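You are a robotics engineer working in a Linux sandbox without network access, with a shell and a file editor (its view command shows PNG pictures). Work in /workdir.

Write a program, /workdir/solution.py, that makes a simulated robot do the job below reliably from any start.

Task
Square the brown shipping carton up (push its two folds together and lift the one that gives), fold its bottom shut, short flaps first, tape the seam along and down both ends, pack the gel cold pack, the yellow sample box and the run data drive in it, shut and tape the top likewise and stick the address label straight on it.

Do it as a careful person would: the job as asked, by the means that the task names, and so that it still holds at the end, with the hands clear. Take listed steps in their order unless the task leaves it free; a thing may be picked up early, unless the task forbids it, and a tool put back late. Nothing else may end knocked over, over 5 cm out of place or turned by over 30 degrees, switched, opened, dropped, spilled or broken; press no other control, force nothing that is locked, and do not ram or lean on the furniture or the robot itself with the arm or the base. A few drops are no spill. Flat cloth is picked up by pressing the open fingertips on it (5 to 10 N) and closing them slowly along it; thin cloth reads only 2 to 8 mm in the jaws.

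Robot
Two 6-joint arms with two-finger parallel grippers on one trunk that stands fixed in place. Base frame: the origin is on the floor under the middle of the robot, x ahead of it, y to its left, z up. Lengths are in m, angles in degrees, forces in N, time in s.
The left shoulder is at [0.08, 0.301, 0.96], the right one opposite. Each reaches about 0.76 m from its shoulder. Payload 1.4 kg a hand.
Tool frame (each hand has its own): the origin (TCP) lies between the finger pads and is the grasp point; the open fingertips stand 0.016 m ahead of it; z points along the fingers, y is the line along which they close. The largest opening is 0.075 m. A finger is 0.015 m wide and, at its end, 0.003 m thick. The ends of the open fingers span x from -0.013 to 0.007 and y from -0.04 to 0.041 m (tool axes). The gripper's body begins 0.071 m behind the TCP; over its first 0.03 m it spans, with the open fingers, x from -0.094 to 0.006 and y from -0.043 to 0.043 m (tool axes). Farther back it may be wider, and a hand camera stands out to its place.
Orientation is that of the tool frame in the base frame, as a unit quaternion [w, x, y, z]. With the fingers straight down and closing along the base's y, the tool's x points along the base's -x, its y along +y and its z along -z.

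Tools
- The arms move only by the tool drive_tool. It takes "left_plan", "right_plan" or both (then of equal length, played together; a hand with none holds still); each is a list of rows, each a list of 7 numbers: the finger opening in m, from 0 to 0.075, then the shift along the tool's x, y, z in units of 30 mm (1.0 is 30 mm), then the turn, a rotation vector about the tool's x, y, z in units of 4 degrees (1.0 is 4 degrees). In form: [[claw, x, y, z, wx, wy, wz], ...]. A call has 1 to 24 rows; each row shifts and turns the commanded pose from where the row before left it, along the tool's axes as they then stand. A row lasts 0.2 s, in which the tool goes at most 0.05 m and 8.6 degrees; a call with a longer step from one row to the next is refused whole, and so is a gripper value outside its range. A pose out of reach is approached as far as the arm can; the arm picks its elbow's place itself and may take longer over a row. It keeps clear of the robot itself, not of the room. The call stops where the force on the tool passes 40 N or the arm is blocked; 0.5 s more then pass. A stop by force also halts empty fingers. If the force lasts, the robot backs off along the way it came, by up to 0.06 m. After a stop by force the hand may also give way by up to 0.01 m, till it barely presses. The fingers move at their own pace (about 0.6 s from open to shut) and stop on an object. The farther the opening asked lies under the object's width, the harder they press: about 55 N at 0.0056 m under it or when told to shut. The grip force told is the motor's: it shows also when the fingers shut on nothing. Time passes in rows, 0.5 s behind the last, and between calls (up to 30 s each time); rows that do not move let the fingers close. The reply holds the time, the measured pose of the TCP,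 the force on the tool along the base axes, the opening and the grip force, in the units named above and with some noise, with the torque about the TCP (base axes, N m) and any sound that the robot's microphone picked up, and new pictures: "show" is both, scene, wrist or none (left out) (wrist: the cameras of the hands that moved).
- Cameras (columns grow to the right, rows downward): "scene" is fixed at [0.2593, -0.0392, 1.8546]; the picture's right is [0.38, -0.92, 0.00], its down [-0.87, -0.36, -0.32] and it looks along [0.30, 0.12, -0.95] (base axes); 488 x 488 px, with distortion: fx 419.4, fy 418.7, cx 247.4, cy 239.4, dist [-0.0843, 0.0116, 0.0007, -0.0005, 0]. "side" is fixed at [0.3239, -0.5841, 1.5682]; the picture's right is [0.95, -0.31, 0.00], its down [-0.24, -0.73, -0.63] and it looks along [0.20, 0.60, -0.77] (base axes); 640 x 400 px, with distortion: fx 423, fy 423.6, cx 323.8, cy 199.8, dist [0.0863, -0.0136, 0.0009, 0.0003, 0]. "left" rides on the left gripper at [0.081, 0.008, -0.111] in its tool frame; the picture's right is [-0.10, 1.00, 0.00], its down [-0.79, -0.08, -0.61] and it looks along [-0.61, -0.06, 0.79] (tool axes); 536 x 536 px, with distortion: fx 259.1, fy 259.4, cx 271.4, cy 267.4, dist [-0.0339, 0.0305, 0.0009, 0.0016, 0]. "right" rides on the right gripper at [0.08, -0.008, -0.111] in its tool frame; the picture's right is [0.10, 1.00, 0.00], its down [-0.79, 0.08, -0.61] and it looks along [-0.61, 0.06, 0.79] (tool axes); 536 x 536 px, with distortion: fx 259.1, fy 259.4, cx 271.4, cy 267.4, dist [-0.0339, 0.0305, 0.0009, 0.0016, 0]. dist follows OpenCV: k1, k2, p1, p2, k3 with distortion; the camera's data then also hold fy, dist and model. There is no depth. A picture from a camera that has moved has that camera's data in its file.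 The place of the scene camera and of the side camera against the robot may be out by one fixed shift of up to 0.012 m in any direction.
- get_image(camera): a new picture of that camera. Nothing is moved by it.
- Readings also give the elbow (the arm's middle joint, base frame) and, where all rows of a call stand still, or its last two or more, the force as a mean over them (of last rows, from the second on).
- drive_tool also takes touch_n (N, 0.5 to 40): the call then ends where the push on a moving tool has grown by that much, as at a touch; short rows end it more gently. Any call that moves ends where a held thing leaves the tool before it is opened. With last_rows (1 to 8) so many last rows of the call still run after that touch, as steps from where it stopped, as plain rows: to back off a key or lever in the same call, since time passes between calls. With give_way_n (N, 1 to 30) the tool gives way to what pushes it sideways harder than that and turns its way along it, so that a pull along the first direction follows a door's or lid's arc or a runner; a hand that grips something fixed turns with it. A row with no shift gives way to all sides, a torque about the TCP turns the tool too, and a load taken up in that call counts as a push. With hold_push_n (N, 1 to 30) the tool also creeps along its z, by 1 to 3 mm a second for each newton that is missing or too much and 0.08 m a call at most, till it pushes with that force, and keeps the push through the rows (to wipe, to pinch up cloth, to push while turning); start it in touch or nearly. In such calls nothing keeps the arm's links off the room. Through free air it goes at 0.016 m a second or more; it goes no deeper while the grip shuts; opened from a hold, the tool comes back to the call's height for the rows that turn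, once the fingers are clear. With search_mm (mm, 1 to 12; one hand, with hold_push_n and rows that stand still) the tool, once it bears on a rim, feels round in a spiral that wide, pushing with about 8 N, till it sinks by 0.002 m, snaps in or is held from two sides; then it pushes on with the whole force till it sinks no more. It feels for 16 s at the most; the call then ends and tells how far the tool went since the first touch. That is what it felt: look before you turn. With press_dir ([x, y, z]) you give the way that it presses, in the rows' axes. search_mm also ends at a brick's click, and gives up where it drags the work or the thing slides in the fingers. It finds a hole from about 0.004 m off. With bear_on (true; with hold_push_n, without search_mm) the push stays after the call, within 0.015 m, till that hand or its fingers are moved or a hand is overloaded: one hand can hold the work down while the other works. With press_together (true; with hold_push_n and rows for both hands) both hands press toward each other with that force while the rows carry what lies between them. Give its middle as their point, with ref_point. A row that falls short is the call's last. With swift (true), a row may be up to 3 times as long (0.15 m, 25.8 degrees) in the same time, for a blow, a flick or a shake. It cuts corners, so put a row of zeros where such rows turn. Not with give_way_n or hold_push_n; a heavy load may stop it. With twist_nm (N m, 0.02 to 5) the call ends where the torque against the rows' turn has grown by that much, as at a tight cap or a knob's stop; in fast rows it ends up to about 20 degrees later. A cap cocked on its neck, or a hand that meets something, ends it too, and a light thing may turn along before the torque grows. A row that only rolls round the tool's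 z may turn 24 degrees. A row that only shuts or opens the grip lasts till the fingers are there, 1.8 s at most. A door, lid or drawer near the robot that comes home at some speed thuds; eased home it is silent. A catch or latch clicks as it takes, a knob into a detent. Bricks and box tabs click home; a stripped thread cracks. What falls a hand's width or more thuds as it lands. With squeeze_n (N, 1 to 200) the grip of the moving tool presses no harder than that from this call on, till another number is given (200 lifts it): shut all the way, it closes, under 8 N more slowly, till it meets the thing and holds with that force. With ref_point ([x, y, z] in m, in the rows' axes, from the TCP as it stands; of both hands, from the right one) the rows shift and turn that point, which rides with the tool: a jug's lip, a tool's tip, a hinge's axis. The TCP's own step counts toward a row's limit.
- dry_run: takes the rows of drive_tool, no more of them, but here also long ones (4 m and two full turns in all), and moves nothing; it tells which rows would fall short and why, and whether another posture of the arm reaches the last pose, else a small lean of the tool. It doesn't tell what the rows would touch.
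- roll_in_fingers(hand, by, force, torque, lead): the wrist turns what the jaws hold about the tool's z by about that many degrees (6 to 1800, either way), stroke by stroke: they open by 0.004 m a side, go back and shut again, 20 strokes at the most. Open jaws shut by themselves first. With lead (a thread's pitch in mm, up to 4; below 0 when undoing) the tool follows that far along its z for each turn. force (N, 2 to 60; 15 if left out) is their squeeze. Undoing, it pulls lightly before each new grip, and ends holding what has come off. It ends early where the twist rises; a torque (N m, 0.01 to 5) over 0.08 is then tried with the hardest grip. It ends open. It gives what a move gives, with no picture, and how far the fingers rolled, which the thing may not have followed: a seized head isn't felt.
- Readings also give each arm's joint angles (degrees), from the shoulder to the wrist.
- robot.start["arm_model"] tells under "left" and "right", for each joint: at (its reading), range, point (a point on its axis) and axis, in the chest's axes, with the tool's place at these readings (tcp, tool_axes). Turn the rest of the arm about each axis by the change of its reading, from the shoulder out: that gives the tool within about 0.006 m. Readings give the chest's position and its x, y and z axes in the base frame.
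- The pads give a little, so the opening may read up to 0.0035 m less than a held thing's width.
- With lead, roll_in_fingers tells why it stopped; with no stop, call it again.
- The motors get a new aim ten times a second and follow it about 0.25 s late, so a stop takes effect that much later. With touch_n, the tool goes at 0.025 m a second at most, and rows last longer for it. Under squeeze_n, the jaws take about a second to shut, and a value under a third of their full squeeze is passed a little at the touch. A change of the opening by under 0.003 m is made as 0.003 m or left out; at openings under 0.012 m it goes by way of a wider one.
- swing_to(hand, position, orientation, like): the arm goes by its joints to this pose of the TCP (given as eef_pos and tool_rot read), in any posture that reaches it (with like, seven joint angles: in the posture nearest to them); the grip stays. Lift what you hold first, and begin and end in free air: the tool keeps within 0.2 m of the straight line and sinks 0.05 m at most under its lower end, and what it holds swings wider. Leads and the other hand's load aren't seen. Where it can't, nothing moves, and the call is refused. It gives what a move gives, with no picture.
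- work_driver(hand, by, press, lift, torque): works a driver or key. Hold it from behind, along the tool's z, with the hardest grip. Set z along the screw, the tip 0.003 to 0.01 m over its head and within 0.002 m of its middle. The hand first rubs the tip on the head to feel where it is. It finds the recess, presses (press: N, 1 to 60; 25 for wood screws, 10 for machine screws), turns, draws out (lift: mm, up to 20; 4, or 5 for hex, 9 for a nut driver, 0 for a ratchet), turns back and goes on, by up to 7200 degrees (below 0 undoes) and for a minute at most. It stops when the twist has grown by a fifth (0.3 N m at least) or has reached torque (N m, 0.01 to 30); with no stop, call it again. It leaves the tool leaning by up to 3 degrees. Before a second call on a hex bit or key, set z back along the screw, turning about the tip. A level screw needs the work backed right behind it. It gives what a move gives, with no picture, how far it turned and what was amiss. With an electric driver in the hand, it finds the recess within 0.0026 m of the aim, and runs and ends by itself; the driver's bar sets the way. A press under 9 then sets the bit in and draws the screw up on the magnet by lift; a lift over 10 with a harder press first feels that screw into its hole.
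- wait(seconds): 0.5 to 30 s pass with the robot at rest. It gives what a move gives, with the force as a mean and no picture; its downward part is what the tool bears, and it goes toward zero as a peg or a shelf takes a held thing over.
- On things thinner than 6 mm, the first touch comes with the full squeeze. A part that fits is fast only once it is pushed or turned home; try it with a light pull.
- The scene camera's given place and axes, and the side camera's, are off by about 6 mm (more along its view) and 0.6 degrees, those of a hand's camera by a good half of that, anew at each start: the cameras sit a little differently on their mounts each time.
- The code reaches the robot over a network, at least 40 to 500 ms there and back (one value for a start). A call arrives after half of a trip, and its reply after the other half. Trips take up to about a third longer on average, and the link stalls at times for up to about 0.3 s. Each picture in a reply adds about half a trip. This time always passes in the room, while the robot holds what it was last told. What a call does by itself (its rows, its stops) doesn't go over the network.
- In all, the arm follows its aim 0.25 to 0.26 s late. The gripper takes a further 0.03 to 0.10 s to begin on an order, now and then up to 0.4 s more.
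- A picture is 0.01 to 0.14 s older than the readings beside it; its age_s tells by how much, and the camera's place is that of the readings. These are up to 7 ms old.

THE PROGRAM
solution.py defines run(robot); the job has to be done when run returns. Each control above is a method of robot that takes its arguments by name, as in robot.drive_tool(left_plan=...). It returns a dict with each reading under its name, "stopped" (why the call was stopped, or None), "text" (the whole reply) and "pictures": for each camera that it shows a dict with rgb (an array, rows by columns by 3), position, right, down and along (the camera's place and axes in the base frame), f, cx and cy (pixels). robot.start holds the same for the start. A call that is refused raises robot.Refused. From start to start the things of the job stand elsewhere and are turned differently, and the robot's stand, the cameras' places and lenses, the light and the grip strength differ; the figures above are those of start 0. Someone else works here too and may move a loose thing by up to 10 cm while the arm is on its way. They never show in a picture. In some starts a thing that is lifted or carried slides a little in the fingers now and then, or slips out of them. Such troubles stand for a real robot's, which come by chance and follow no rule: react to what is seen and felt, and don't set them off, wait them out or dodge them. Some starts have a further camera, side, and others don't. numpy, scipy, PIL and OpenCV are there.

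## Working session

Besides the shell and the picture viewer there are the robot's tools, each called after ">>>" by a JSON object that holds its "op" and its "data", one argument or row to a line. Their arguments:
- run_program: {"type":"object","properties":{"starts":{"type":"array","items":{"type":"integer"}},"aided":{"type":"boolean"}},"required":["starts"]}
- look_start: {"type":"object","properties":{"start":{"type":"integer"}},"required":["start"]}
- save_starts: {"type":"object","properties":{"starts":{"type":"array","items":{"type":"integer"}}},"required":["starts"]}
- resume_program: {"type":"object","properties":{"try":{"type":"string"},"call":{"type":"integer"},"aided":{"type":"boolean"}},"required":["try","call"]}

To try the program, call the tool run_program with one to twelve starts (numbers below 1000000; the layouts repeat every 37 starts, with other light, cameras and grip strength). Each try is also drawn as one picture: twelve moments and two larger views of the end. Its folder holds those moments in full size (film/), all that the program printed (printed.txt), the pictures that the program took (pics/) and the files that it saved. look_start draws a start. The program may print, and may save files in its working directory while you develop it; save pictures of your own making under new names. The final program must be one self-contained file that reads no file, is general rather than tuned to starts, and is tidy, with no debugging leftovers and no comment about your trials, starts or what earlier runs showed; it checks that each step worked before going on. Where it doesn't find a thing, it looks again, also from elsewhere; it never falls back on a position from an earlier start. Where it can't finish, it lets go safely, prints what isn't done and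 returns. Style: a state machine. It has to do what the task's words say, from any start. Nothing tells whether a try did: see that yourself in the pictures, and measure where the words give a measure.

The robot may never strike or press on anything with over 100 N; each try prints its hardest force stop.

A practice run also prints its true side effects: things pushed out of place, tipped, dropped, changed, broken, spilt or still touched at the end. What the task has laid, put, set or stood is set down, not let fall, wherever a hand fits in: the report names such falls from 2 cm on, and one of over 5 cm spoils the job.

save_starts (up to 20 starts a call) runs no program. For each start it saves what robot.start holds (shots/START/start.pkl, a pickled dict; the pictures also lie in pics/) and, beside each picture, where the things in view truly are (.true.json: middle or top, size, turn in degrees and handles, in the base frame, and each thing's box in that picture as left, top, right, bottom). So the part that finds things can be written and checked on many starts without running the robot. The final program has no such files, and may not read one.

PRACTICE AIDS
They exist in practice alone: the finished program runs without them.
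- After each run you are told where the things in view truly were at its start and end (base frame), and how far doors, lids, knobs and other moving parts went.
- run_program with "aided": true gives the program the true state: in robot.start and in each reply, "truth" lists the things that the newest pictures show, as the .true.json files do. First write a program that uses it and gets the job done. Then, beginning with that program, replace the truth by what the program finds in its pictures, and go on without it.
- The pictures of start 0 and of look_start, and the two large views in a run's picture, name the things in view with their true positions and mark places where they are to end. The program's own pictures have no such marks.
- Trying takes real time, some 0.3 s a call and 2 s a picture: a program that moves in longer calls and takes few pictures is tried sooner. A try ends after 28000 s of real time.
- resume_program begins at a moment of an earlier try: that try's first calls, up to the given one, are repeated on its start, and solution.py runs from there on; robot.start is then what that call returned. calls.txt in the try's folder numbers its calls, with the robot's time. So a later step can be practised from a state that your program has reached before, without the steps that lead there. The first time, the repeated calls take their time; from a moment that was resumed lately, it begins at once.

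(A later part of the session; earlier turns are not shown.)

>>> {"op": "run_program", "data": {
  "starts": [74,38,40,79,82,83,85,88,94,96,106],
  "aided": true
}}

```text
start 74: the program ran to its end; ended at 431 s after 274 calls; force stops 0; side effects: none; picture: runs/080_start74/film.png
truly, at the start (base frame, m): brown shipping carton middle [0.522, 0.199, 0.742], turned -80.0 degrees; gel cold pack middle [0.635, 0.452, 0.757], turned 14.0 degrees; brown shipping carton inside top [0.479, 0.191, 0.828], turned -80.0 degrees; yellow sample box middle [0.623, 0.543, 0.765], turned 10.0 degrees; run data drive middle [0.612, 0.634, 0.754], turned 7.0 degrees; address label middle [0.559, -0.351, 0.821], turned -91.0 degrees; brown shipping carton left bottom flap middle [0.428, 0.217, 0.749], turned to 0.0 degrees (shut 90.0, open 0.0); brown shipping carton back bottom flap middle [0.461, 0.015, 0.752], turned to 0.0 degrees (shut 90.0, open 0.0); brown shipping carton right bottom flap middle [0.471, -0.019, 0.745], turned to -0.0 degrees (shut 90.0, open 0.0); brown shipping carton front bottom flap middle [0.43, 0.182, 0.742], turned to 0.0 degrees (shut 90.0, open 0.0); brown shipping carton left wall middle [0.516, 0.233, 0.749], turned to 2.0 degrees (shut 90.0, open 0.0); brown shipping carton back wall middle [0.553, 0.032, 0.752], turned to 178.0 degrees (shut 90.0, open 0.0); brown shipping carton right wall middle [0.559, -0.003, 0.745], turned to 2.0 degrees (shut 90.0, open 0.0); brown shipping carton left top flap middle [0.605, 0.25, 0.749], turned to 0.0 degrees (shut 90.0, open 0.0); brown shipping carton front top flap middle [0.615, 0.216, 0.742], turned to 0.0 degrees (shut 90.0, open 0.0); brown shipping carton back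 top flap middle [0.645, 0.049, 0.752], turned to 0.0 degrees (shut 90.0, open 0.0)
truly, at the end (base frame, m): brown shipping carton middle [0.45, -0.058, 0.876], turned -26.0 degrees; gel cold pack middle [0.635, 0.452, 0.757], turned 14.0 degrees; brown shipping carton inside top [0.487, 0.02, 0.921], turned -26.0 degrees; yellow sample box middle [0.623, 0.543, 0.765], turned 10.0 degrees; run data drive middle [0.612, 0.634, 0.754], turned 7.0 degrees; address label middle [0.558, -0.352, 0.821], turned -91.0 degrees; brown shipping carton front bottom flap middle [0.464, -0.029, 0.956], turned to 47.2 degrees (shut 90.0, open 0.0); brown shipping carton right wall middle [0.6, -0.034, 0.876], turned to 87.7 degrees (shut 90.0, open 0.0); blue tape gun middle [0.638, -0.23, 0.774], turned -39.0 degrees; brown shipping carton right bottom flap middle [0.562, -0.014, 0.924], turned to 88.8 degrees (shut 90.0, open 0.0); packing tool board middle [0.615, -0.278, 0.742], turned -91.0 degrees; label feeder middle [0.584, -0.353, 0.782], turned -91.0 degrees; brown shipping carton front top flap middle [0.45, -0.058, 0.783], turned to 0.2 degrees (shut 90.0, open 0.0); brown shipping carton right top flap middle [0.6, -0.034, 0.787], turned to -0.0 degrees (shut 90.0, open 0.0); brown shipping carton left bottom flap middle [0.419, 0.052, 0.924], turned to 88.8 degrees (shut 90.0, open 0.0); brown shipping carton left wall middle [0.381, 0.072, 0.876], turned to 87.7 degrees (shut 90.0, open 0.0)
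truly, parts that move: brown shipping carton left bottom flap turns from 90 (shut) to 0 (open) degrees: 0 at the start, 0 to 153 on the way, 88.8 at the end; brown shipping carton back bottom flap turns from 90 (shut) to 0 (open) degrees: 0 at the start, -8.5 to 88.3 on the way, 48 at the end; brown shipping carton right bottom flap turns from 90 (shut) to 0 (open) degrees: -0 at the start, -0 to 153.9 on the way, 88.8 at the end; brown shipping carton front bottom flap turns from 90 (shut) to 0 (open) degrees: 0 at the start, 0 to 86.7 on the way, 47.2 at the end; brown shipping carton left wall turns from 90 (shut) to 0 (open) degrees: 2 at the start, 2 to 135 on the way, 87.7 at the end; brown shipping carton back wall turns from 90 (shut) to 0 (open) degrees: 178 at the start, 45 to 178 on the way, 92.3 at the end; brown shipping carton right wall turns from 90 (shut) to 0 (open) degrees: 2 at the start, 2 to 135 on the way, 87.7 at the end; brown shipping carton left top flap turns from 90 (shut) to 0 (open) degrees: 0 at the start, 0 to 0 on the way, 0 at the end

start 38: the program ran to its end; ended at 713 s after 455 calls; force stops 0; side effects: none; picture: runs/080_start38/film.png
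truly, at the start (base frame, m): brown shipping carton middle [0.466, 0.14, 0.742], turned -84.0 degrees; gel cold pack middle [0.367, 0.525, 0.757], turned -145.0 degrees; brown shipping carton inside top [0.422, 0.135, 0.828], turned -84.0 degrees; yellow sample box middle [0.41, 0.444, 0.765], turned -149.0 degrees; run data drive middle [0.453, 0.363, 0.754], turned -153.0 degrees; address label middle [0.5, -0.4, 0.821], turned -84.0 degrees; brown shipping carton back bottom flap middle [0.391, -0.04, 0.752], turned to 0.0 degrees (shut 90.0, open 0.0); brown shipping carton right bottom flap middle [0.399, -0.074, 0.745], turned to -0.0 degrees (shut 90.0, open 0.0); brown shipping carton left bottom flap middle [0.373, 0.165, 0.749], turned to 0.0 degrees (shut 90.0, open 0.0); brown shipping carton front bottom flap middle [0.373, 0.129, 0.742], turned to 0.0 degrees (shut 90.0, open 0.0); brown shipping carton back wall middle [0.484, -0.029, 0.752], turned to 178.0 degrees (shut 90.0, open 0.0); brown shipping carton left wall middle [0.462, 0.174, 0.749], turned to 2.0 degrees (shut 90.0, open 0.0); outgoing goods board middle [0.41, 0.444, 0.742], turned -152.0 degrees; brown shipping carton left top flap middle [0.551, 0.184, 0.749], turned to 0.0 degrees (shut 90.0, open 0.0); brown shipping carton back top flap middle [0.578, -0.019, 0.752], turned to 0.0 degrees (shut 90.0, open 0.0); brown shipping carton front top flap middle [0.559, 0.15, 0.742], turned to 0.0 degrees (shut 90.0, open 0.0)
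truly, at the end (base frame, m): brown shipping carton middle [0.556, 0.192, 0.792], turned -65.0 degrees; gel cold pack middle [0.515, 0.16, 0.759], turned 116.0 degrees; yellow sample box middle [0.447, 0.134, 0.767], turned 115.0 degrees; run data drive middle [0.454, 0.37, 0.754], turned -126.0 degrees; address label middle [0.5, -0.4, 0.821], turned -84.0 degrees; brown shipping carton back top flap middle [0.403, 0.113, 0.886], turned to 1.4 degrees (shut 90.0, open 0.0); brown shipping carton back wall middle [0.402, 0.113, 0.792], turned to 92.2 degrees (shut 90.0, open 0.0); brown shipping carton right top flap middle [0.531, 0.042, 0.882], turned to -0.2 degrees (shut 90.0, open 0.0); brown shipping carton left top flap middle [0.427, 0.264, 0.882], turned to -1.5 degrees (shut 90.0, open 0.0); brown shipping carton front top flap middle [0.556, 0.192, 0.886], turned to 0.3 degrees (shut 90.0, open 0.0); brown shipping carton right wall middle [0.53, 0.042, 0.792], turned to 87.8 degrees (shut 90.0, open 0.0); brown shipping carton back bottom flap middle [0.441, 0.131, 0.742], turned to 90.1 degrees (shut 90.0, open 0.0); brown shipping carton left wall middle [0.427, 0.263, 0.792], turned to 87.8 degrees (shut 90.0, open 0.0); brown shipping carton right bottom flap middle [0.511, 0.08, 0.746], turned to 89.9 degrees (shut 90.0, open 0.0); brown shipping carton left bottom flap middle [0.447, 0.224, 0.746], turned to 89.9 degrees (shut 90.0, open 0.0); brown shipping carton front bottom flap middle [0.517, 0.174, 0.742], turned to 90.1 degrees (shut 90.0, open 0.0)
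truly, parts that move: brown shipping carton back bottom flap turns from 90 (shut) to 0 (open) degrees: 0 at the start, -8.9 to 90.3 on the way, 90.1 at the end; brown shipping carton right bottom flap turns from 90 (shut) to 0 (open) degrees: -0 at the start, -0 to 155.3 on the way, 89.9 at the end; brown shipping carton left bottom flap turns from 90 (shut) to 0 (open) degrees: 0 at the start, 0 to 151.9 on the way, 89.9 at the end; brown shipping carton front bottom flap turns from 90 (shut) to 0 (open) degrees: 0 at the start, 0 to 90.3 on the way, 90.1 at the end; brown shipping carton back wall turns from 90 (shut) to 0 (open) degrees: 178 at the start, 45 to 178 on the way, 92.2 at the end; brown shipping carton left wall turns from 90 (shut) to 0 (open) degrees: 2 at the start, 2 to 135 on the way, 87.8 at the end; brown shipping carton left top flap turns from 90 (shut) to 0 (open) degrees: 0 at the start, -1.8 to 0 on the way, -1.5 at the end; brown shipping carton back top flap turns from 90 (shut) to 0 (open) degrees: 0 at the start, -0.6 to 4.1 on the way, 1.4 at the end

start 40: the program ran to its end; ended at 1161 s after 737 calls; force stops 0; side effects: none; picture: runs/080_start40/film.png
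truly, at the start (base frame, m): brown shipping carton middle [0.489, 0.168, 0.742], turned -91.0 degrees; gel cold pack middle [0.426, 0.609, 0.757], turned -134.0 degrees; brown shipping carton inside top [0.444, 0.168, 0.828], turned -91.0 degrees; yellow sample box middle [0.485, 0.538, 0.765], turned -137.0 degrees; run data drive middle [0.544, 0.467, 0.754], turned -141.0 degrees; address label middle [0.391, -0.358, 0.821], turned -88.0 degrees; brown shipping carton back bottom flap middle [0.392, -0.001, 0.752], turned to 0.0 degrees (shut 90.0, open 0.0); brown shipping carton right bottom flap middle [0.396, -0.036, 0.745], turned to -0.0 degrees (shut 90.0, open 0.0); brown shipping carton left bottom flap middle [0.399, 0.204, 0.749], turned to 0.0 degrees (shut 90.0, open 0.0); brown shipping carton front bottom flap middle [0.395, 0.169, 0.742], turned to 0.0 degrees (shut 90.0, open 0.0); brown shipping carton back wall middle [0.486, -0.002, 0.752], turned to 178.0 degrees (shut 90.0, open 0.0); brown shipping carton left wall middle [0.489, 0.203, 0.749], turned to 2.0 degrees (shut 90.0, open 0.0); blue tape gun middle [0.43, -0.203, 0.774], turned 12.0 degrees; brown shipping carton back top flap middle [0.58, -0.004, 0.752], turned to 0.0 degrees (shut 90.0, open 0.0); brown shipping carton right top flap middle [0.576, -0.039, 0.745], turned to -0.0 degrees (shut 90.0, open 0.0); brown shipping carton left top flap middle [0.579, 0.201, 0.749], turned to 0.0 degrees (shut 90.0, open 0.0)
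truly, at the end (base frame, m): brown shipping carton middle [0.489, 0.105, 0.792], turned -45.0 degrees; address label middle [0.396, 0.011, 0.845], turned 44.0 degrees; label feeder middle [0.417, -0.359, 0.782], turned -87.0 degrees; outgoing goods board middle [0.485, 0.538, 0.742], turned -140.0 degrees; packing tool board middle [0.444, -0.281, 0.742], turned -88.0 degrees
truly, parts that move: brown shipping carton back bottom flap turns from 90 (shut) to 0 (open) degrees: 0 at the start, -7.7 to 90.3 on the way, 90 at the end; brown shipping carton right bottom flap turns from 90 (shut) to 0 (open) degrees: -0 at the start, -0 to 153.3 on the way, 89.7 at the end; brown shipping carton left bottom flap turns from 90 (shut) to 0 (open) degrees: 0 at the start, 0 to 155.4 on the way, 89.7 at the end; brown shipping carton front bottom flap turns from 90 (shut) to 0 (open) degrees: 0 at the start, 0 to 90.3 on the way, 90 at the end; brown shipping carton back wall turns from 90 (shut) to 0 (open) degrees: 178 at the start, 45 to 178 on the way, 92.3 at the end; brown shipping carton left wall turns from 90 (shut) to 0 (open) degrees: 2 at the start, 2 to 135 on the way, 87.7 at the end; brown shipping carton back top flap turns from 90 (shut) to 0 (open) degrees: 0 at the start, -0.2 to 90.3 on the way, 90.2 at the end; brown shipping carton right top flap turns from 90 (shut) to 0 (open) degrees: -0 at the start, -0 to 159.7 on the way, 96.8 at the end

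start 79: the program ran to its end; ended at 713 s after 521 calls; force stops 0; side effects: none; picture: runs/080_start79/film.png
truly, at the start (base frame, m): brown shipping carton middle [0.524, 0.144, 0.742], turned -96.0 degrees; gel cold pack middle [0.47, 0.533, 0.757], turned -106.0 degrees; brown shipping carton inside top [0.48, 0.148, 0.828], turned -96.0 degrees; yellow sample box middle [0.555, 0.498, 0.765], turned -109.0 degrees; run data drive middle [0.64, 0.463, 0.754], turned -113.0 degrees; address label middle [0.464, -0.379, 0.821], turned -92.0 degrees; brown shipping carton back bottom flap middle [0.414, -0.016, 0.752], turned to 0.0 degrees (shut 90.0, open 0.0); brown shipping carton right bottom flap middle [0.415, -0.052, 0.745], turned to -0.0 degrees (shut 90.0, open 0.0); brown shipping carton front bottom flap middle [0.431, 0.153, 0.742], turned to 0.0 degrees (shut 90.0, open 0.0); brown shipping carton back wall middle [0.508, -0.025, 0.752], turned to 178.0 degrees (shut 90.0, open 0.0); brown shipping carton right wall middle [0.504, -0.061, 0.745], turned to 2.0 degrees (shut 90.0, open 0.0); brown shipping carton left bottom flap middle [0.438, 0.187, 0.749], turned to 0.0 degrees (shut 90.0, open 0.0); brown shipping carton left wall middle [0.528, 0.179, 0.749], turned to 2.0 degrees (shut 90.0, open 0.0); brown shipping carton back top flap middle [0.601, -0.035, 0.752], turned to 0.0 degrees (shut 90.0, open 0.0); blue tape gun middle [0.514, -0.227, 0.774], turned 8.0 degrees; brown shipping carton front top flap middle [0.618, 0.135, 0.742], turned to 0.0 degrees (shut 90.0, open 0.0)
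truly, at the end (base frame, m): brown shipping carton middle [0.419, -0.09, 0.876], turned -24.0 degrees; gel cold pack middle [0.47, 0.533, 0.757], turned -106.0 degrees; brown shipping carton inside top [0.454, -0.01, 0.921], turned -24.0 degrees; yellow sample box middle [0.555, 0.498, 0.765], turned -109.0 degrees; run data drive middle [0.64, 0.463, 0.754], turned -113.0 degrees; address label middle [0.464, -0.379, 0.821], turned -92.0 degrees; brown shipping carton right bottom flap middle [0.53, -0.042, 0.923], turned to 90.0 degrees (shut 90.0, open 0.0); brown shipping carton right wall middle [0.568, -0.06, 0.876], turned to 87.8 degrees (shut 90.0, open 0.0); brown shipping carton front bottom flap middle [0.436, -0.05, 0.927], turned to 90.1 degrees (shut 90.0, open 0.0); brown shipping carton back bottom flap middle [0.477, 0.027, 0.927], turned to 90.3 degrees (shut 90.0, open 0.0); brown shipping carton right top flap middle [0.568, -0.061, 0.787], turned to -0.0 degrees (shut 90.0, open 0.0); brown shipping carton front top flap middle [0.42, -0.089, 0.783], turned to 1.6 degrees (shut 90.0, open 0.0); packing tool board middle [0.522, -0.306, 0.742], turned -92.0 degrees; brown shipping carton left bottom flap middle [0.384, 0.019, 0.923], turned to 90.0 degrees (shut 90.0, open 0.0); brown shipping carton left wall middle [0.345, 0.037, 0.876], turned to 87.8 degrees (shut 90.0, open 0.0); label feeder middle [0.49, -0.38, 0.782], turned -92.0 degrees
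truly, parts that move: brown shipping carton back bottom flap turns from 90 (shut) to 0 (open) degrees: 0 at the start, -7.8 to 90.3 on the way, 90.3 at the end; brown shipping carton right bottom flap turns from 90 (shut) to 0 (open) degrees: -0 at the start, -0 to 153.9 on the way, 90 at the end; brown shipping carton front bottom flap turns from 90 (shut) to 0 (open) degrees: 0 at the start, -2.5 to 90.3 on the way, 90.1 at the end; brown shipping carton back wall turns from 90 (shut) to 0 (open) degrees: 178 at the start, 45 to 178 on the way, 92.2 at the end; brown shipping carton right wall turns from 90 (shut) to 0 (open) degrees: 2 at the start, 2 to 135 on the way, 87.8 at the end; brown shipping carton left bottom flap turns from 90 (shut) to 0 (open) degrees: 0 at the start, 0 to 154.9 on the way, 90 at the end; brown shipping carton left wall turns from 90 (shut) to 0 (open) degrees: 2 at the start, 2 to 135 on the way, 87.8 at the end; brown shipping carton back top flap turns from 90 (shut) to 0 (open) degrees: 0 at the start, -0.1 to 2.1 on the way, 1 at the end

start 82: the program ran to its end; ended at 1079 s after 708 calls; force stops 0; side effects: none; picture: runs/080_start82/film.png
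truly, at the start (base frame, m): brown shipping carton middle [0.382, 0.119, 0.742], turned -66.0 degrees; gel cold pack middle [0.293, 0.345, 0.757], turned 17.0 degrees; brown shipping carton inside top [0.341, 0.1, 0.828], turned -66.0 degrees; yellow sample box middle [0.276, 0.435, 0.765], turned 14.0 degrees; run data drive middle [0.259, 0.525, 0.754], turned 10.0 degrees; address label middle [0.36, -0.436, 0.821], turned -95.0 degrees; label feeder middle [0.386, -0.438, 0.782], turned -95.0 degrees; blue tape gun middle [0.417, -0.286, 0.774], turned 5.0 degrees; packing tool board middle [0.421, -0.365, 0.742], turned -95.0 degrees; outgoing goods board middle [0.276, 0.435, 0.742], turned 11.0 degrees; brown shipping carton left wall middle [0.367, 0.151, 0.749], turned to 2.0 degrees (shut 90.0, open 0.0); brown shipping carton left bottom flap middle [0.285, 0.114, 0.749], turned to 0.0 degrees (shut 90.0, open 0.0); brown shipping carton left top flap middle [0.45, 0.187, 0.749], turned to 0.0 degrees (shut 90.0, open 0.0); brown shipping carton front bottom flap middle [0.296, 0.081, 0.742], turned to 0.0 degrees (shut 90.0, open 0.0); brown shipping carton front top flap middle [0.467, 0.156, 0.742], turned to 0.0 degrees (shut 90.0, open 0.0); brown shipping carton right bottom flap middle [0.382, -0.105, 0.745], turned to -0.0 degrees (shut 90.0, open 0.0)
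truly, at the end (base frame, m): brown shipping carton middle [0.552, 0.032, 0.792], turned -55.0 degrees; address label middle [0.36, -0.436, 0.821], turned -95.0 degrees; label feeder middle [0.386, -0.438, 0.782], turned -95.0 degrees; packing tool board middle [0.421, -0.365, 0.742], turned -95.0 degrees; blue tape gun middle [0.528, -0.478, 0.774], turned -96.0 degrees; brown shipping carton left top flap middle [0.437, 0.045, 0.839], turned to 90.4 degrees (shut 90.0, open 0.0); brown shipping carton left wall middle [0.412, 0.08, 0.792], turned to 88.8 degrees (shut 90.0, open 0.0); brown shipping carton back wall middle [0.412, -0.071, 0.792], turned to 91.2 degrees (shut 90.0, open 0.0); brown shipping carton front top flap middle [0.517, 0.007, 0.843], turned to 90.3 degrees (shut 90.0, open 0.0); brown shipping carton back top flap middle [0.447, -0.046, 0.843], turned to 90.2 degrees (shut 90.0, open 0.0); brown shipping carton right wall middle [0.552, -0.119, 0.792], turned to 88.8 degrees (shut 90.0, open 0.0); brown shipping carton right top flap middle [0.527, -0.084, 0.839], turned to 90.0 degrees (shut 90.0, open 0.0); outgoing goods board middle [0.276, 0.435, 0.742], turned 11.0 degrees; carton leaflet middle [0.695, 0.112, 0.873], turned -71.0 degrees
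truly, parts that move: brown shipping carton left wall turns from 90 (shut) to 0 (open) degrees: 2 at the start, 2 to 135 on the way, 88.8 at the end; brown shipping carton left bottom flap turns from 90 (shut) to 0 (open) degrees: 0 at the start, 0 to 155.6 on the way, 89.7 at the end; brown shipping carton left top flap turns from 90 (shut) to 0 (open) degrees: 0 at the start, 0 to 153.2 on the way, 90.4 at the end; brown shipping carton front bottom flap turns from 90 (shut) to 0 (open) degrees: 0 at the start, 0 to 90.3 on the way, 90 at the end; brown shipping carton front top flap turns from 90 (shut) to 0 (open) degrees: 0 at the start, 0 to 90.3 on the way, 90.3 at the end; brown shipping carton right bottom flap turns from 90 (shut) to 0 (open) degrees: -0 at the start, -0 to 154.6 on the way, 89.7 at the end; brown shipping carton back bottom flap turns from 90 (shut) to 0 (open) degrees: 0 at the start, -8.3 to 90.3 on the way, 90 at the end; brown shipping carton back wall turns from 90 (shut) to 0 (open) degrees: 178 at the start, 45 to 178 on the way, 91.2 at the end

start 83: the program ran to its end; ended at 1136 s after 827 calls; force stops 0; side effects: none; picture: runs/080_start83/film.png
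truly, at the start (base frame, m): brown shipping carton middle [0.45, -0.016, 0.742], turned -91.0 degrees; gel cold pack middle [0.51, 0.203, 0.757], turned 25.0 degrees; brown shipping carton inside top [0.406, -0.015, 0.828], turned -91.0 degrees; yellow sample box middle [0.481, 0.29, 0.765], turned 21.0 degrees; run data drive middle [0.453, 0.378, 0.754], turned 17.0 degrees; address label middle [0.33, -0.529, 0.821], turned -94.0 degrees; brown shipping carton back bottom flap middle [0.353, -0.184, 0.752], turned to 0.0 degrees (shut 90.0, open 0.0); brown shipping carton front bottom flap middle [0.356, -0.014, 0.742], turned to 0.0 degrees (shut 90.0, open 0.0); brown shipping carton back wall middle [0.447, -0.185, 0.752], turned to 178.0 degrees (shut 90.0, open 0.0); brown shipping carton left bottom flap middle [0.361, 0.021, 0.749], turned to 0.0 degrees (shut 90.0, open 0.0); brown shipping carton left wall middle [0.451, 0.019, 0.749], turned to 2.0 degrees (shut 90.0, open 0.0); brown shipping carton back top flap middle [0.54, -0.187, 0.752], turned to 0.0 degrees (shut 90.0, open 0.0); blue tape gun middle [0.384, -0.378, 0.774], turned 6.0 degrees; brown shipping carton front top flap middle [0.544, -0.018, 0.742], turned to 0.0 degrees (shut 90.0, open 0.0); brown shipping carton left top flap middle [0.541, 0.018, 0.749], turned to 0.0 degrees (shut 90.0, open 0.0); outgoing goods board middle [0.481, 0.29, 0.742], turned 18.0 degrees
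truly, at the end (base frame, m): brown shipping carton middle [0.459, 0.086, 0.792], turned -35.0 degrees; address label middle [0.382, -0.02, 0.845], turned 56.0 degrees; label feeder middle [0.359, -0.544, 0.782], turned -92.0 degrees; packing tool board middle [0.391, -0.468, 0.742], turned -92.0 degrees; blue tape gun middle [0.394, -0.379, 0.774], turned 6.0 degrees
truly, parts that move: brown shipping carton back bottom flap turns from 90 (shut) to 0 (open) degrees: 0 at the start, -8.5 to 90.3 on the way, 90 at the end; brown shipping carton front bottom flap turns from 90 (shut) to 0 (open) degrees: 0 at the start, -2.1 to 90.3 on the way, 90 at the end; brown shipping carton back wall turns from 90 (shut) to 0 (open) degrees: 178 at the start, 45 to 178 on the way, 90.9 at the end; brown shipping carton left bottom flap turns from 90 (shut) to 0 (open) degrees: 0 at the start, 0 to 155.4 on the way, 89.7 at the end; brown shipping carton left wall turns from 90 (shut) to 0 (open) degrees: 2 at the start, 2 to 135 on the way, 89.1 at the end; brown shipping carton back top flap turns from 90 (shut) to 0 (open) degrees: 0 at the start, -3.2 to 90.3 on the way, 90.2 at the end; brown shipping carton front top flap turns from 90 (shut) to 0 (open) degrees: 0 at the start, 0 to 90.3 on the way, 90.2 at the end; brown shipping carton left top flap turns from 90 (shut) to 0 (open) degrees: 0 at the start, 0 to 172 on the way, 102.7 at the end

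start 85: the program ran to its end; ended at 1009 s after 650 calls; force stops 0; side effects: none; picture: runs/080_start85/film.png
truly, at the start (base frame, m): brown shipping carton middle [0.512, -0.052, 0.742], turned -85.0 degrees; gel cold pack middle [0.627, 0.291, 0.757], turned 97.0 degrees; brown shipping carton inside top [0.468, -0.056, 0.828], turned -85.0 degrees; yellow sample box middle [0.535, 0.291, 0.765], turned 93.0 degrees; run data drive middle [0.443, 0.29, 0.754], turned 89.0 degrees; address label middle [0.408, -0.567, 0.821], turned -96.0 degrees; brown shipping carton front bottom flap middle [0.419, -0.061, 0.742], turned to 0.0 degrees (shut 90.0, open 0.0); brown shipping carton back bottom flap middle [0.434, -0.23, 0.752], turned to 0.0 degrees (shut 90.0, open 0.0); brown shipping carton left bottom flap middle [0.419, -0.026, 0.749], turned to 0.0 degrees (shut 90.0, open 0.0); brown shipping carton right bottom flap middle [0.441, -0.265, 0.745], turned to -0.0 degrees (shut 90.0, open 0.0); brown shipping carton back wall middle [0.528, -0.221, 0.752], turned to 178.0 degrees (shut 90.0, open 0.0); brown shipping carton left wall middle [0.509, -0.017, 0.749], turned to 2.0 degrees (shut 90.0, open 0.0); blue tape gun middle [0.467, -0.418, 0.774], turned 4.0 degrees; brown shipping carton front top flap middle [0.605, -0.044, 0.742], turned to 0.0 degrees (shut 90.0, open 0.0); brown shipping carton back top flap middle [0.621, -0.213, 0.752], turned to 0.0 degrees (shut 90.0, open 0.0); brown shipping carton left top flap middle [0.598, -0.009, 0.749], turned to 0.0 degrees (shut 90.0, open 0.0)
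truly, at the end (base frame, m): brown shipping carton middle [0.493, -0.04, 0.792], turned -73.0 degrees; gel cold pack middle [0.454, -0.072, 0.777], turned 108.0 degrees; yellow sample box middle [0.367, -0.086, 0.767], turned 109.0 degrees; address label middle [0.408, -0.567, 0.821], turned -96.0 degrees; brown shipping carton back top flap middle [0.331, -0.097, 0.886], turned to 1.5 degrees (shut 90.0, open 0.0); brown shipping carton left top flap middle [0.389, 0.007, 0.837], turned to 92.5 degrees (shut 90.0, open 0.0); brown shipping carton left wall middle [0.375, 0.047, 0.792], turned to 88.0 degrees (shut 90.0, open 0.0); brown shipping carton front top flap middle [0.488, -0.042, 0.886], turned to 7.7 degrees (shut 90.0, open 0.0); brown shipping carton back wall middle [0.33, -0.097, 0.793], turned to 92.0 degrees (shut 90.0, open 0.0); brown shipping carton right top flap middle [0.434, -0.145, 0.85], turned to 75.4 degrees (shut 90.0, open 0.0); brown shipping carton right wall middle [0.448, -0.185, 0.792], turned to 88.0 degrees (shut 90.0, open 0.0); brown shipping carton back bottom flap middle [0.371, -0.085, 0.742], turned to 90.0 degrees (shut 90.0, open 0.0); outgoing goods board middle [0.535, 0.291, 0.742], turned 90.0 degrees; brown shipping carton right bottom flap middle [0.434, -0.144, 0.746], turned to 89.7 degrees (shut 90.0, open 0.0)
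truly, parts that move: brown shipping carton front bottom flap turns from 90 (shut) to 0 (open) degrees: 0 at the start, -1.8 to 90.3 on the way, 90 at the end; brown shipping carton back bottom flap turns from 90 (shut) to 0 (open) degrees: 0 at the start, -8.9 to 90.3 on the way, 90 at the end; brown shipping carton left bottom flap turns from 90 (shut) to 0 (open) degrees: 0 at the start, 0 to 154.5 on the way, 89.7 at the end; brown shipping carton right bottom flap turns from 90 (shut) to 0 (open) degrees: -0 at the start, -0 to 158.2 on the way, 89.7 at the end; brown shipping carton back wall turns from 90 (shut) to 0 (open) degrees: 178 at the start, 45 to 178 on the way, 92 at the end; brown shipping carton left wall turns from 90 (shut) to 0 (open) degrees: 2 at the start, 2 to 135 on the way, 88 at the end; brown shipping carton front top flap turns from 90 (shut) to 0 (open) degrees: 0 at the start, 0 to 18.3 on the way, 7.7 at the end; brown shipping carton back top flap turns from 90 (shut) to 0 (open) degrees: 0 at the start, -0.1 to 2.1 on the way, 1.5 at the end

start 88: the program ran to its end; ended at 1333 s after 775 calls; force stops 5, the hardest at 49 N; side effects: parcel label feed is still touched; parcel gun is still touched; picture: runs/080_start88/film.png
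truly, at the start (base frame, m): brown shipping carton middle [0.39, 0.223, 0.742], turned -66.0 degrees; gel cold pack middle [0.412, 0.591, 0.757], turned 136.0 degrees; brown shipping carton inside top [0.349, 0.205, 0.828], turned -66.0 degrees; yellow sample box middle [0.341, 0.533, 0.765], turned 132.0 degrees; run data drive middle [0.27, 0.474, 0.754], turned 129.0 degrees; address label middle [0.406, -0.328, 0.821], turned -83.0 degrees; brown shipping carton back bottom flap middle [0.373, 0.029, 0.752], turned to 0.0 degrees (shut 90.0, open 0.0); brown shipping carton right bottom flap middle [0.391, -0.001, 0.745], turned to -0.0 degrees (shut 90.0, open 0.0); brown shipping carton front bottom flap middle [0.304, 0.185, 0.742], turned to 0.0 degrees (shut 90.0, open 0.0); brown shipping carton left bottom flap middle [0.293, 0.218, 0.749], turned to 0.0 degrees (shut 90.0, open 0.0); brown shipping carton back wall middle [0.459, 0.068, 0.752], turned to 178.0 degrees (shut 90.0, open 0.0); brown shipping carton left wall middle [0.376, 0.255, 0.749], turned to 2.0 degrees (shut 90.0, open 0.0); outgoing goods board middle [0.341, 0.533, 0.742], turned 129.0 degrees; blue tape gun middle [0.43, -0.17, 0.774], turned 17.0 degrees; brown shipping carton left top flap middle [0.458, 0.291, 0.749], turned to 0.0 degrees (shut 90.0, open 0.0); brown shipping carton back top flap middle [0.545, 0.106, 0.752], turned to 0.0 degrees (shut 90.0, open 0.0)
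truly, at the end (base frame, m): brown shipping carton middle [0.478, 0.167, 0.792], turned -33.0 degrees; address label middle [0.403, 0.066, 0.845], turned 58.0 degrees; label feeder middle [0.391, -0.283, 0.782], turned -88.0 degrees; blue tape gun middle [0.427, -0.173, 0.843], turned 18.0 degrees; packing tool board middle [0.449, -0.247, 0.742], turned -83.0 degrees; brown shipping carton back wall middle [0.388, 0.018, 0.792], turned to 92.3 degrees (shut 90.0, open 0.0); brown shipping carton back top flap middle [0.412, 0.055, 0.843], turned to 90.1 degrees (shut 90.0, open 0.0); brown shipping carton back bottom flap middle [0.412, 0.055, 0.742], turned to 90.0 degrees (shut 90.0, open 0.0); brown shipping carton right top flap middle [0.498, 0.048, 0.837], turned to 93.5 degrees (shut 90.0, open 0.0); brown shipping carton right wall middle [0.535, 0.026, 0.792], turned to 87.7 degrees (shut 90.0, open 0.0); outgoing goods board middle [0.341, 0.533, 0.742], turned 129.0 degrees; brown shipping carton left top flap middle [0.368, 0.137, 0.839], turned to 89.9 degrees (shut 90.0, open 0.0); brown shipping carton front top flap middle [0.454, 0.131, 0.843], turned to 90.2 degrees (shut 90.0, open 0.0); brown shipping carton left wall middle [0.331, 0.159, 0.792], turned to 87.7 degrees (shut 90.0, open 0.0)
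truly, parts that move: brown shipping carton back bottom flap turns from 90 (shut) to 0 (open) degrees: 0 at the start, -8.9 to 90.3 on the way, 90 at the end; brown shipping carton right bottom flap turns from 90 (shut) to 0 (open) degrees: -0 at the start, -0 to 155.3 on the way, 89.7 at the end; brown shipping carton front bottom flap turns from 90 (shut) to 0 (open) degrees: 0 at the start, 0 to 90.1 on the way, 90 at the end; brown shipping carton left bottom flap turns from 90 (shut) to 0 (open) degrees: 0 at the start, 0 to 155.7 on the way, 89.7 at the end; brown shipping carton back wall turns from 90 (shut) to 0 (open) degrees: 178 at the start, 45 to 178 on the way, 92.3 at the end; brown shipping carton left wall turns from 90 (shut) to 0 (open) degrees: 2 at the start, 2 to 135 on the way, 87.7 at the end; brown shipping carton left top flap turns from 90 (shut) to 0 (open) degrees: 0 at the start, 0 to 154.2 on the way, 89.9 at the end; brown shipping carton back top flap turns from 90 (shut) to 0 (open) degrees: 0 at the start, 0 to 90.2 on the way, 90.1 at the end

start 94: the program ran to its end; ended at 837 s after 580 calls; force stops 0; side effects: none; picture: runs/080_start94/film.png
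truly, at the start (base frame, m): brown shipping carton middle [0.511, 0.126, 0.742], turned -91.0 degrees; gel cold pack middle [0.623, 0.53, 0.757], turned 127.0 degrees; brown shipping carton inside top [0.466, 0.127, 0.828], turned -91.0 degrees; yellow sample box middle [0.544, 0.483, 0.765], turned 124.0 degrees; run data drive middle [0.465, 0.436, 0.754], turned 120.0 degrees; address label middle [0.475, -0.414, 0.821], turned -91.0 degrees; brown shipping carton back bottom flap middle [0.414, -0.042, 0.752], turned to 0.0 degrees (shut 90.0, open 0.0); brown shipping carton right bottom flap middle [0.417, -0.077, 0.745], turned to -0.0 degrees (shut 90.0, open 0.0); brown shipping carton front bottom flap middle [0.417, 0.128, 0.742], turned to 0.0 degrees (shut 90.0, open 0.0); brown shipping carton back wall middle [0.508, -0.044, 0.752], turned to 178.0 degrees (shut 90.0, open 0.0); brown shipping carton right wall middle [0.507, -0.079, 0.745], turned to 2.0 degrees (shut 90.0, open 0.0); brown shipping carton left bottom flap middle [0.422, 0.163, 0.749], turned to 0.0 degrees (shut 90.0, open 0.0); brown shipping carton left wall middle [0.512, 0.161, 0.749], turned to 2.0 degrees (shut 90.0, open 0.0); brown shipping carton back top flap middle [0.601, -0.046, 0.752], turned to 0.0 degrees (shut 90.0, open 0.0); blue tape gun middle [0.522, -0.261, 0.774], turned 9.0 degrees; outgoing goods board middle [0.544, 0.483, 0.742], turned 121.0 degrees
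truly, at the end (base frame, m): brown shipping carton middle [0.527, 0.129, 0.792], turned -57.0 degrees; gel cold pack middle [0.623, 0.53, 0.757], turned 127.0 degrees; brown shipping carton inside top [0.455, 0.081, 0.748], turned -57.0 degrees; yellow sample box middle [0.54, 0.482, 0.765], turned 122.0 degrees; run data drive middle [0.486, 0.089, 0.756], turned 124.0 degrees; address label middle [0.475, -0.414, 0.821], turned -91.0 degrees; brown shipping carton left top flap middle [0.389, 0.18, 0.882], turned to 0.0 degrees (shut 90.0, open 0.0); brown shipping carton back top flap middle [0.386, 0.028, 0.886], turned to 1.2 degrees (shut 90.0, open 0.0); brown shipping carton left wall middle [0.389, 0.18, 0.792], turned to 87.8 degrees (shut 90.0, open 0.0); brown shipping carton back wall middle [0.386, 0.028, 0.792], turned to 92.2 degrees (shut 90.0, open 0.0); brown shipping carton front top flap middle [0.527, 0.128, 0.886], turned to 0.6 degrees (shut 90.0, open 0.0); brown shipping carton left bottom flap middle [0.414, 0.145, 0.746], turned to 89.9 degrees (shut 90.0, open 0.0); brown shipping carton back bottom flap middle [0.422, 0.051, 0.742], turned to 90.2 degrees (shut 90.0, open 0.0); brown shipping carton right top flap middle [0.524, -0.023, 0.882], turned to -0.0 degrees (shut 90.0, open 0.0); brown shipping carton front bottom flap middle [0.491, 0.105, 0.742], turned to 90.0 degrees (shut 90.0, open 0.0); brown shipping carton right bottom flap middle [0.498, 0.012, 0.746], turned to 89.9 degrees (shut 90.0, open 0.0)
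truly, parts that move: brown shipping carton back bottom flap turns from 90 (shut) to 0 (open) degrees: 0 at the start, -8.2 to 90.3 on the way, 90.2 at the end; brown shipping carton right bottom flap turns from 90 (shut) to 0 (open) degrees: -0 at the start, -0 to 154.2 on the way, 89.9 at the end; brown shipping carton front bottom flap turns from 90 (shut) to 0 (open) degrees: 0 at the start, -3.6 to 90.3 on the way, 90 at the end; brown shipping carton back wall turns from 90 (shut) to 0 (open) degrees: 178 at the start, 45 to 178 on the way, 92.2 at the end; brown shipping carton right wall turns from 90 (shut) to 0 (open) degrees: 2 at the start, 2 to 135 on the way, 87.8 at the end; brown shipping carton left bottom flap turns from 90 (shut) to 0 (open) degrees: 0 at the start, 0 to 154.4 on the way, 89.9 at the end; brown shipping carton left wall turns from 90 (shut) to 0 (open) degrees: 2 at the start, 2 to 125.1 on the way, 87.8 at the end; brown shipping carton back top flap turns from 90 (shut) to 0 (open) degrees: 0 at the start, -0.7 to 2.5 on the way, 1.2 at the end

start 96: the program ran to its end; ended at 659 s after 407 calls; force stops 0; side effects: parcel cold is still touched; picture: runs/080_start96/film.png
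truly, at the start (base frame, m): brown shipping carton middle [0.367, 0.218, 0.742], turned -91.0 degrees; gel cold pack middle [0.412, 0.656, 0.757], turned 142.0 degrees; brown shipping carton inside top [0.323, 0.219, 0.828], turned -91.0 degrees; yellow sample box middle [0.348, 0.59, 0.765], turned 139.0 degrees; run data drive middle [0.284, 0.524, 0.754], turned 135.0 degrees; address label middle [0.4, -0.3, 0.821], turned -85.0 degrees; brown shipping carton back bottom flap middle [0.272, 0.049, 0.752], turned to 0.0 degrees (shut 90.0, open 0.0); brown shipping carton left bottom flap middle [0.278, 0.254, 0.749], turned to 0.0 degrees (shut 90.0, open 0.0); brown shipping carton back wall middle [0.366, 0.048, 0.752], turned to 178.0 degrees (shut 90.0, open 0.0); brown shipping carton left wall middle [0.368, 0.253, 0.749], turned to 2.0 degrees (shut 90.0, open 0.0); brown shipping carton front bottom flap middle [0.273, 0.219, 0.742], turned to 0.0 degrees (shut 90.0, open 0.0); brown shipping carton back top flap middle [0.459, 0.047, 0.752], turned to 0.0 degrees (shut 90.0, open 0.0); brown shipping carton left top flap middle [0.458, 0.253, 0.749], turned to 0.0 degrees (shut 90.0, open 0.0); blue tape gun middle [0.43, -0.142, 0.774], turned 15.0 degrees; brown shipping carton front top flap middle [0.461, 0.217, 0.742], turned to 0.0 degrees (shut 90.0, open 0.0); outgoing goods board middle [0.348, 0.59, 0.742], turned 136.0 degrees
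truly, at the end (base frame, m): brown shipping carton middle [0.463, 0.159, 0.793], turned -56.0 degrees; gel cold pack middle [0.409, 0.109, 0.984], turned 124.0 degrees; brown shipping carton inside top [0.391, 0.11, 0.748], turned -56.0 degrees; yellow sample box middle [0.348, 0.59, 0.765], turned 139.0 degrees; run data drive middle [0.284, 0.524, 0.754], turned 135.0 degrees; address label middle [0.4, -0.3, 0.821], turned -85.0 degrees; brown shipping carton front top flap middle [0.463, 0.159, 0.887], turned to -0.3 degrees (shut 90.0, open 0.0); brown shipping carton back top flap middle [0.323, 0.057, 0.886], turned to 1.1 degrees (shut 90.0, open 0.0); brown shipping carton right top flap middle [0.461, 0.007, 0.883], turned to -0.0 degrees (shut 90.0, open 0.0); brown shipping carton left top flap middle [0.324, 0.208, 0.883], turned to 0.0 degrees (shut 90.0, open 0.0); brown shipping carton back wall middle [0.322, 0.056, 0.792], turned to 92.0 degrees (shut 90.0, open 0.0); brown shipping carton right wall middle [0.461, 0.007, 0.793], turned to 88.0 degrees (shut 90.0, open 0.0); brown shipping carton left wall middle [0.324, 0.208, 0.793], turned to 88.0 degrees (shut 90.0, open 0.0); brown shipping carton front bottom flap middle [0.427, 0.134, 0.742], turned to 89.9 degrees (shut 90.0, open 0.0); brown shipping carton back bottom flap middle [0.358, 0.081, 0.742], turned to 90.2 degrees (shut 90.0, open 0.0); brown shipping carton right bottom flap middle [0.436, 0.042, 0.746], turned to 89.9 degrees (shut 90.0, open 0.0)
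truly, parts that move: brown shipping carton back bottom flap turns from 90 (shut) to 0 (open) degrees: 0 at the start, -8 to 90.3 on the way, 90.2 at the end; brown shipping carton left bottom flap turns from 90 (shut) to 0 (open) degrees: 0 at the start, 0 to 153.8 on the way, 89.9 at the end; brown shipping carton back wall turns from 90 (shut) to 0 (open) degrees: 178 at the start, 45 to 178 on the way, 92 at the end; brown shipping carton left wall turns from 90 (shut) to 0 (open) degrees: 2 at the start, 2 to 135 on the way, 88 at the end; brown shipping carton front bottom flap turns from 90 (shut) to 0 (open) degrees: 0 at the start, 0 to 90 on the way, 89.9 at the end; brown shipping carton back top flap turns from 90 (shut) to 0 (open) degrees: 0 at the start, 0 to 3.2 on the way, 1.1 at the end; brown shipping carton left top flap turns from 90 (shut) to 0 (open) degrees: 0 at the start, 0 to 0 on the way, 0 at the end; brown shipping carton front top flap turns from 90 (shut) to 0 (open) degrees: 0 at the start, -0.3 to 2.1 on the way, -0.3 at the end

start 106: the program ran to its end; ended at 780 s after 450 calls; force stops 0; side effects: none; picture: runs/080_start106/film.png
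truly, at the start (base frame, m): brown shipping carton middle [0.423, 0.151, 0.742], turned -87.0 degrees; gel cold pack middle [0.347, 0.422, 0.757], turned -63.0 degrees; brown shipping carton inside top [0.379, 0.148, 0.828], turned -87.0 degrees; yellow sample box middle [0.433, 0.454, 0.765], turned -67.0 degrees; run data drive middle [0.519, 0.486, 0.754], turned -70.0 degrees; address label middle [0.284, -0.37, 0.821], turned -97.0 degrees; brown shipping carton back bottom flap middle [0.339, -0.024, 0.752], turned to 0.0 degrees (shut 90.0, open 0.0); outgoing goods board middle [0.433, 0.454, 0.742], turned -70.0 degrees; brown shipping carton back wall middle [0.433, -0.019, 0.752], turned to 178.0 degrees (shut 90.0, open 0.0); brown shipping carton front bottom flap middle [0.329, 0.146, 0.742], turned to 0.0 degrees (shut 90.0, open 0.0); brown shipping carton left bottom flap middle [0.331, 0.181, 0.749], turned to 0.0 degrees (shut 90.0, open 0.0); brown shipping carton left wall middle [0.421, 0.186, 0.749], turned to 2.0 degrees (shut 90.0, open 0.0); blue tape gun middle [0.346, -0.223, 0.774], turned 3.0 degrees; brown shipping carton left top flap middle [0.511, 0.191, 0.749], turned to 0.0 degrees (shut 90.0, open 0.0); brown shipping carton back top flap middle [0.526, -0.013, 0.752], turned to 0.0 degrees (shut 90.0, open 0.0); brown shipping carton front top flap middle [0.517, 0.156, 0.742], turned to 0.0 degrees (shut 90.0, open 0.0)
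truly, at the end (base frame, m): brown shipping carton middle [0.392, -0.073, 0.876], turned -33.0 degrees; gel cold pack middle [0.347, 0.422, 0.757], turned -63.0 degrees; brown shipping carton inside top [0.44, 0.0, 0.921], turned -33.0 degrees; yellow sample box middle [0.433, 0.454, 0.765], turned -67.0 degrees; run data drive middle [0.519, 0.486, 0.754], turned -70.0 degrees; address label middle [0.284, -0.37, 0.821], turned -97.0 degrees; brown shipping carton left bottom flap middle [0.375, 0.04, 0.921], turned to 92.9 degrees (shut 90.0, open 0.0); brown shipping carton left wall middle [0.34, 0.064, 0.876], turned to 87.8 degrees (shut 90.0, open 0.0); brown shipping carton front bottom flap middle [0.416, -0.037, 0.927], turned to 90.2 degrees (shut 90.0, open 0.0); brown shipping carton back bottom flap middle [0.469, 0.033, 0.927], turned to 90.2 degrees (shut 90.0, open 0.0); brown shipping carton left top flap middle [0.34, 0.064, 0.787], turned to 0.0 degrees (shut 90.0, open 0.0); brown shipping carton back wall middle [0.492, 0.069, 0.876], turned to 92.2 degrees (shut 90.0, open 0.0); brown shipping carton right bottom flap middle [0.509, -0.044, 0.923], turned to 90.0 degrees (shut 90.0, open 0.0); brown shipping carton front top flap middle [0.393, -0.073, 0.783], turned to 0.7 degrees (shut 90.0, open 0.0); label feeder middle [0.31, -0.374, 0.782], turned -97.0 degrees; brown shipping carton right wall middle [0.545, -0.068, 0.876], turned to 87.8 degrees (shut 90.0, open 0.0)
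truly, parts that move: brown shipping carton back bottom flap turns from 90 (shut) to 0 (open) degrees: 0 at the start, -8.3 to 90.3 on the way, 90.2 at the end; brown shipping carton back wall turns from 90 (shut) to 0 (open) degrees: 178 at the start, 45 to 178 on the way, 92.2 at the end; brown shipping carton front bottom flap turns from 90 (shut) to 0 (open) degrees: 0 at the start, -1.5 to 90.3 on the way, 90.2 at the end; brown shipping carton left bottom flap turns from 90 (shut) to 0 (open) degrees: 0 at the start, 0 to 157 on the way, 92.9 at the end; brown shipping carton left wall turns from 90 (shut) to 0 (open) degrees: 2 at the start, 2 to 135 on the way, 87.8 at the end; brown shipping carton left top flap turns from 90 (shut) to 0 (open) degrees: 0 at the start, 0 to 0 on the way, 0 at the end; brown shipping carton back top flap turns from 90 (shut) to 0 (open) degrees: 0 at the start, 0 to 1.3 on the way, 0.4 at the end; brown shipping carton front top flap turns from 90 (shut) to 0 (open) degrees: 0 at the start, 0 to 2.5 on the way, 0.7 at the end
```

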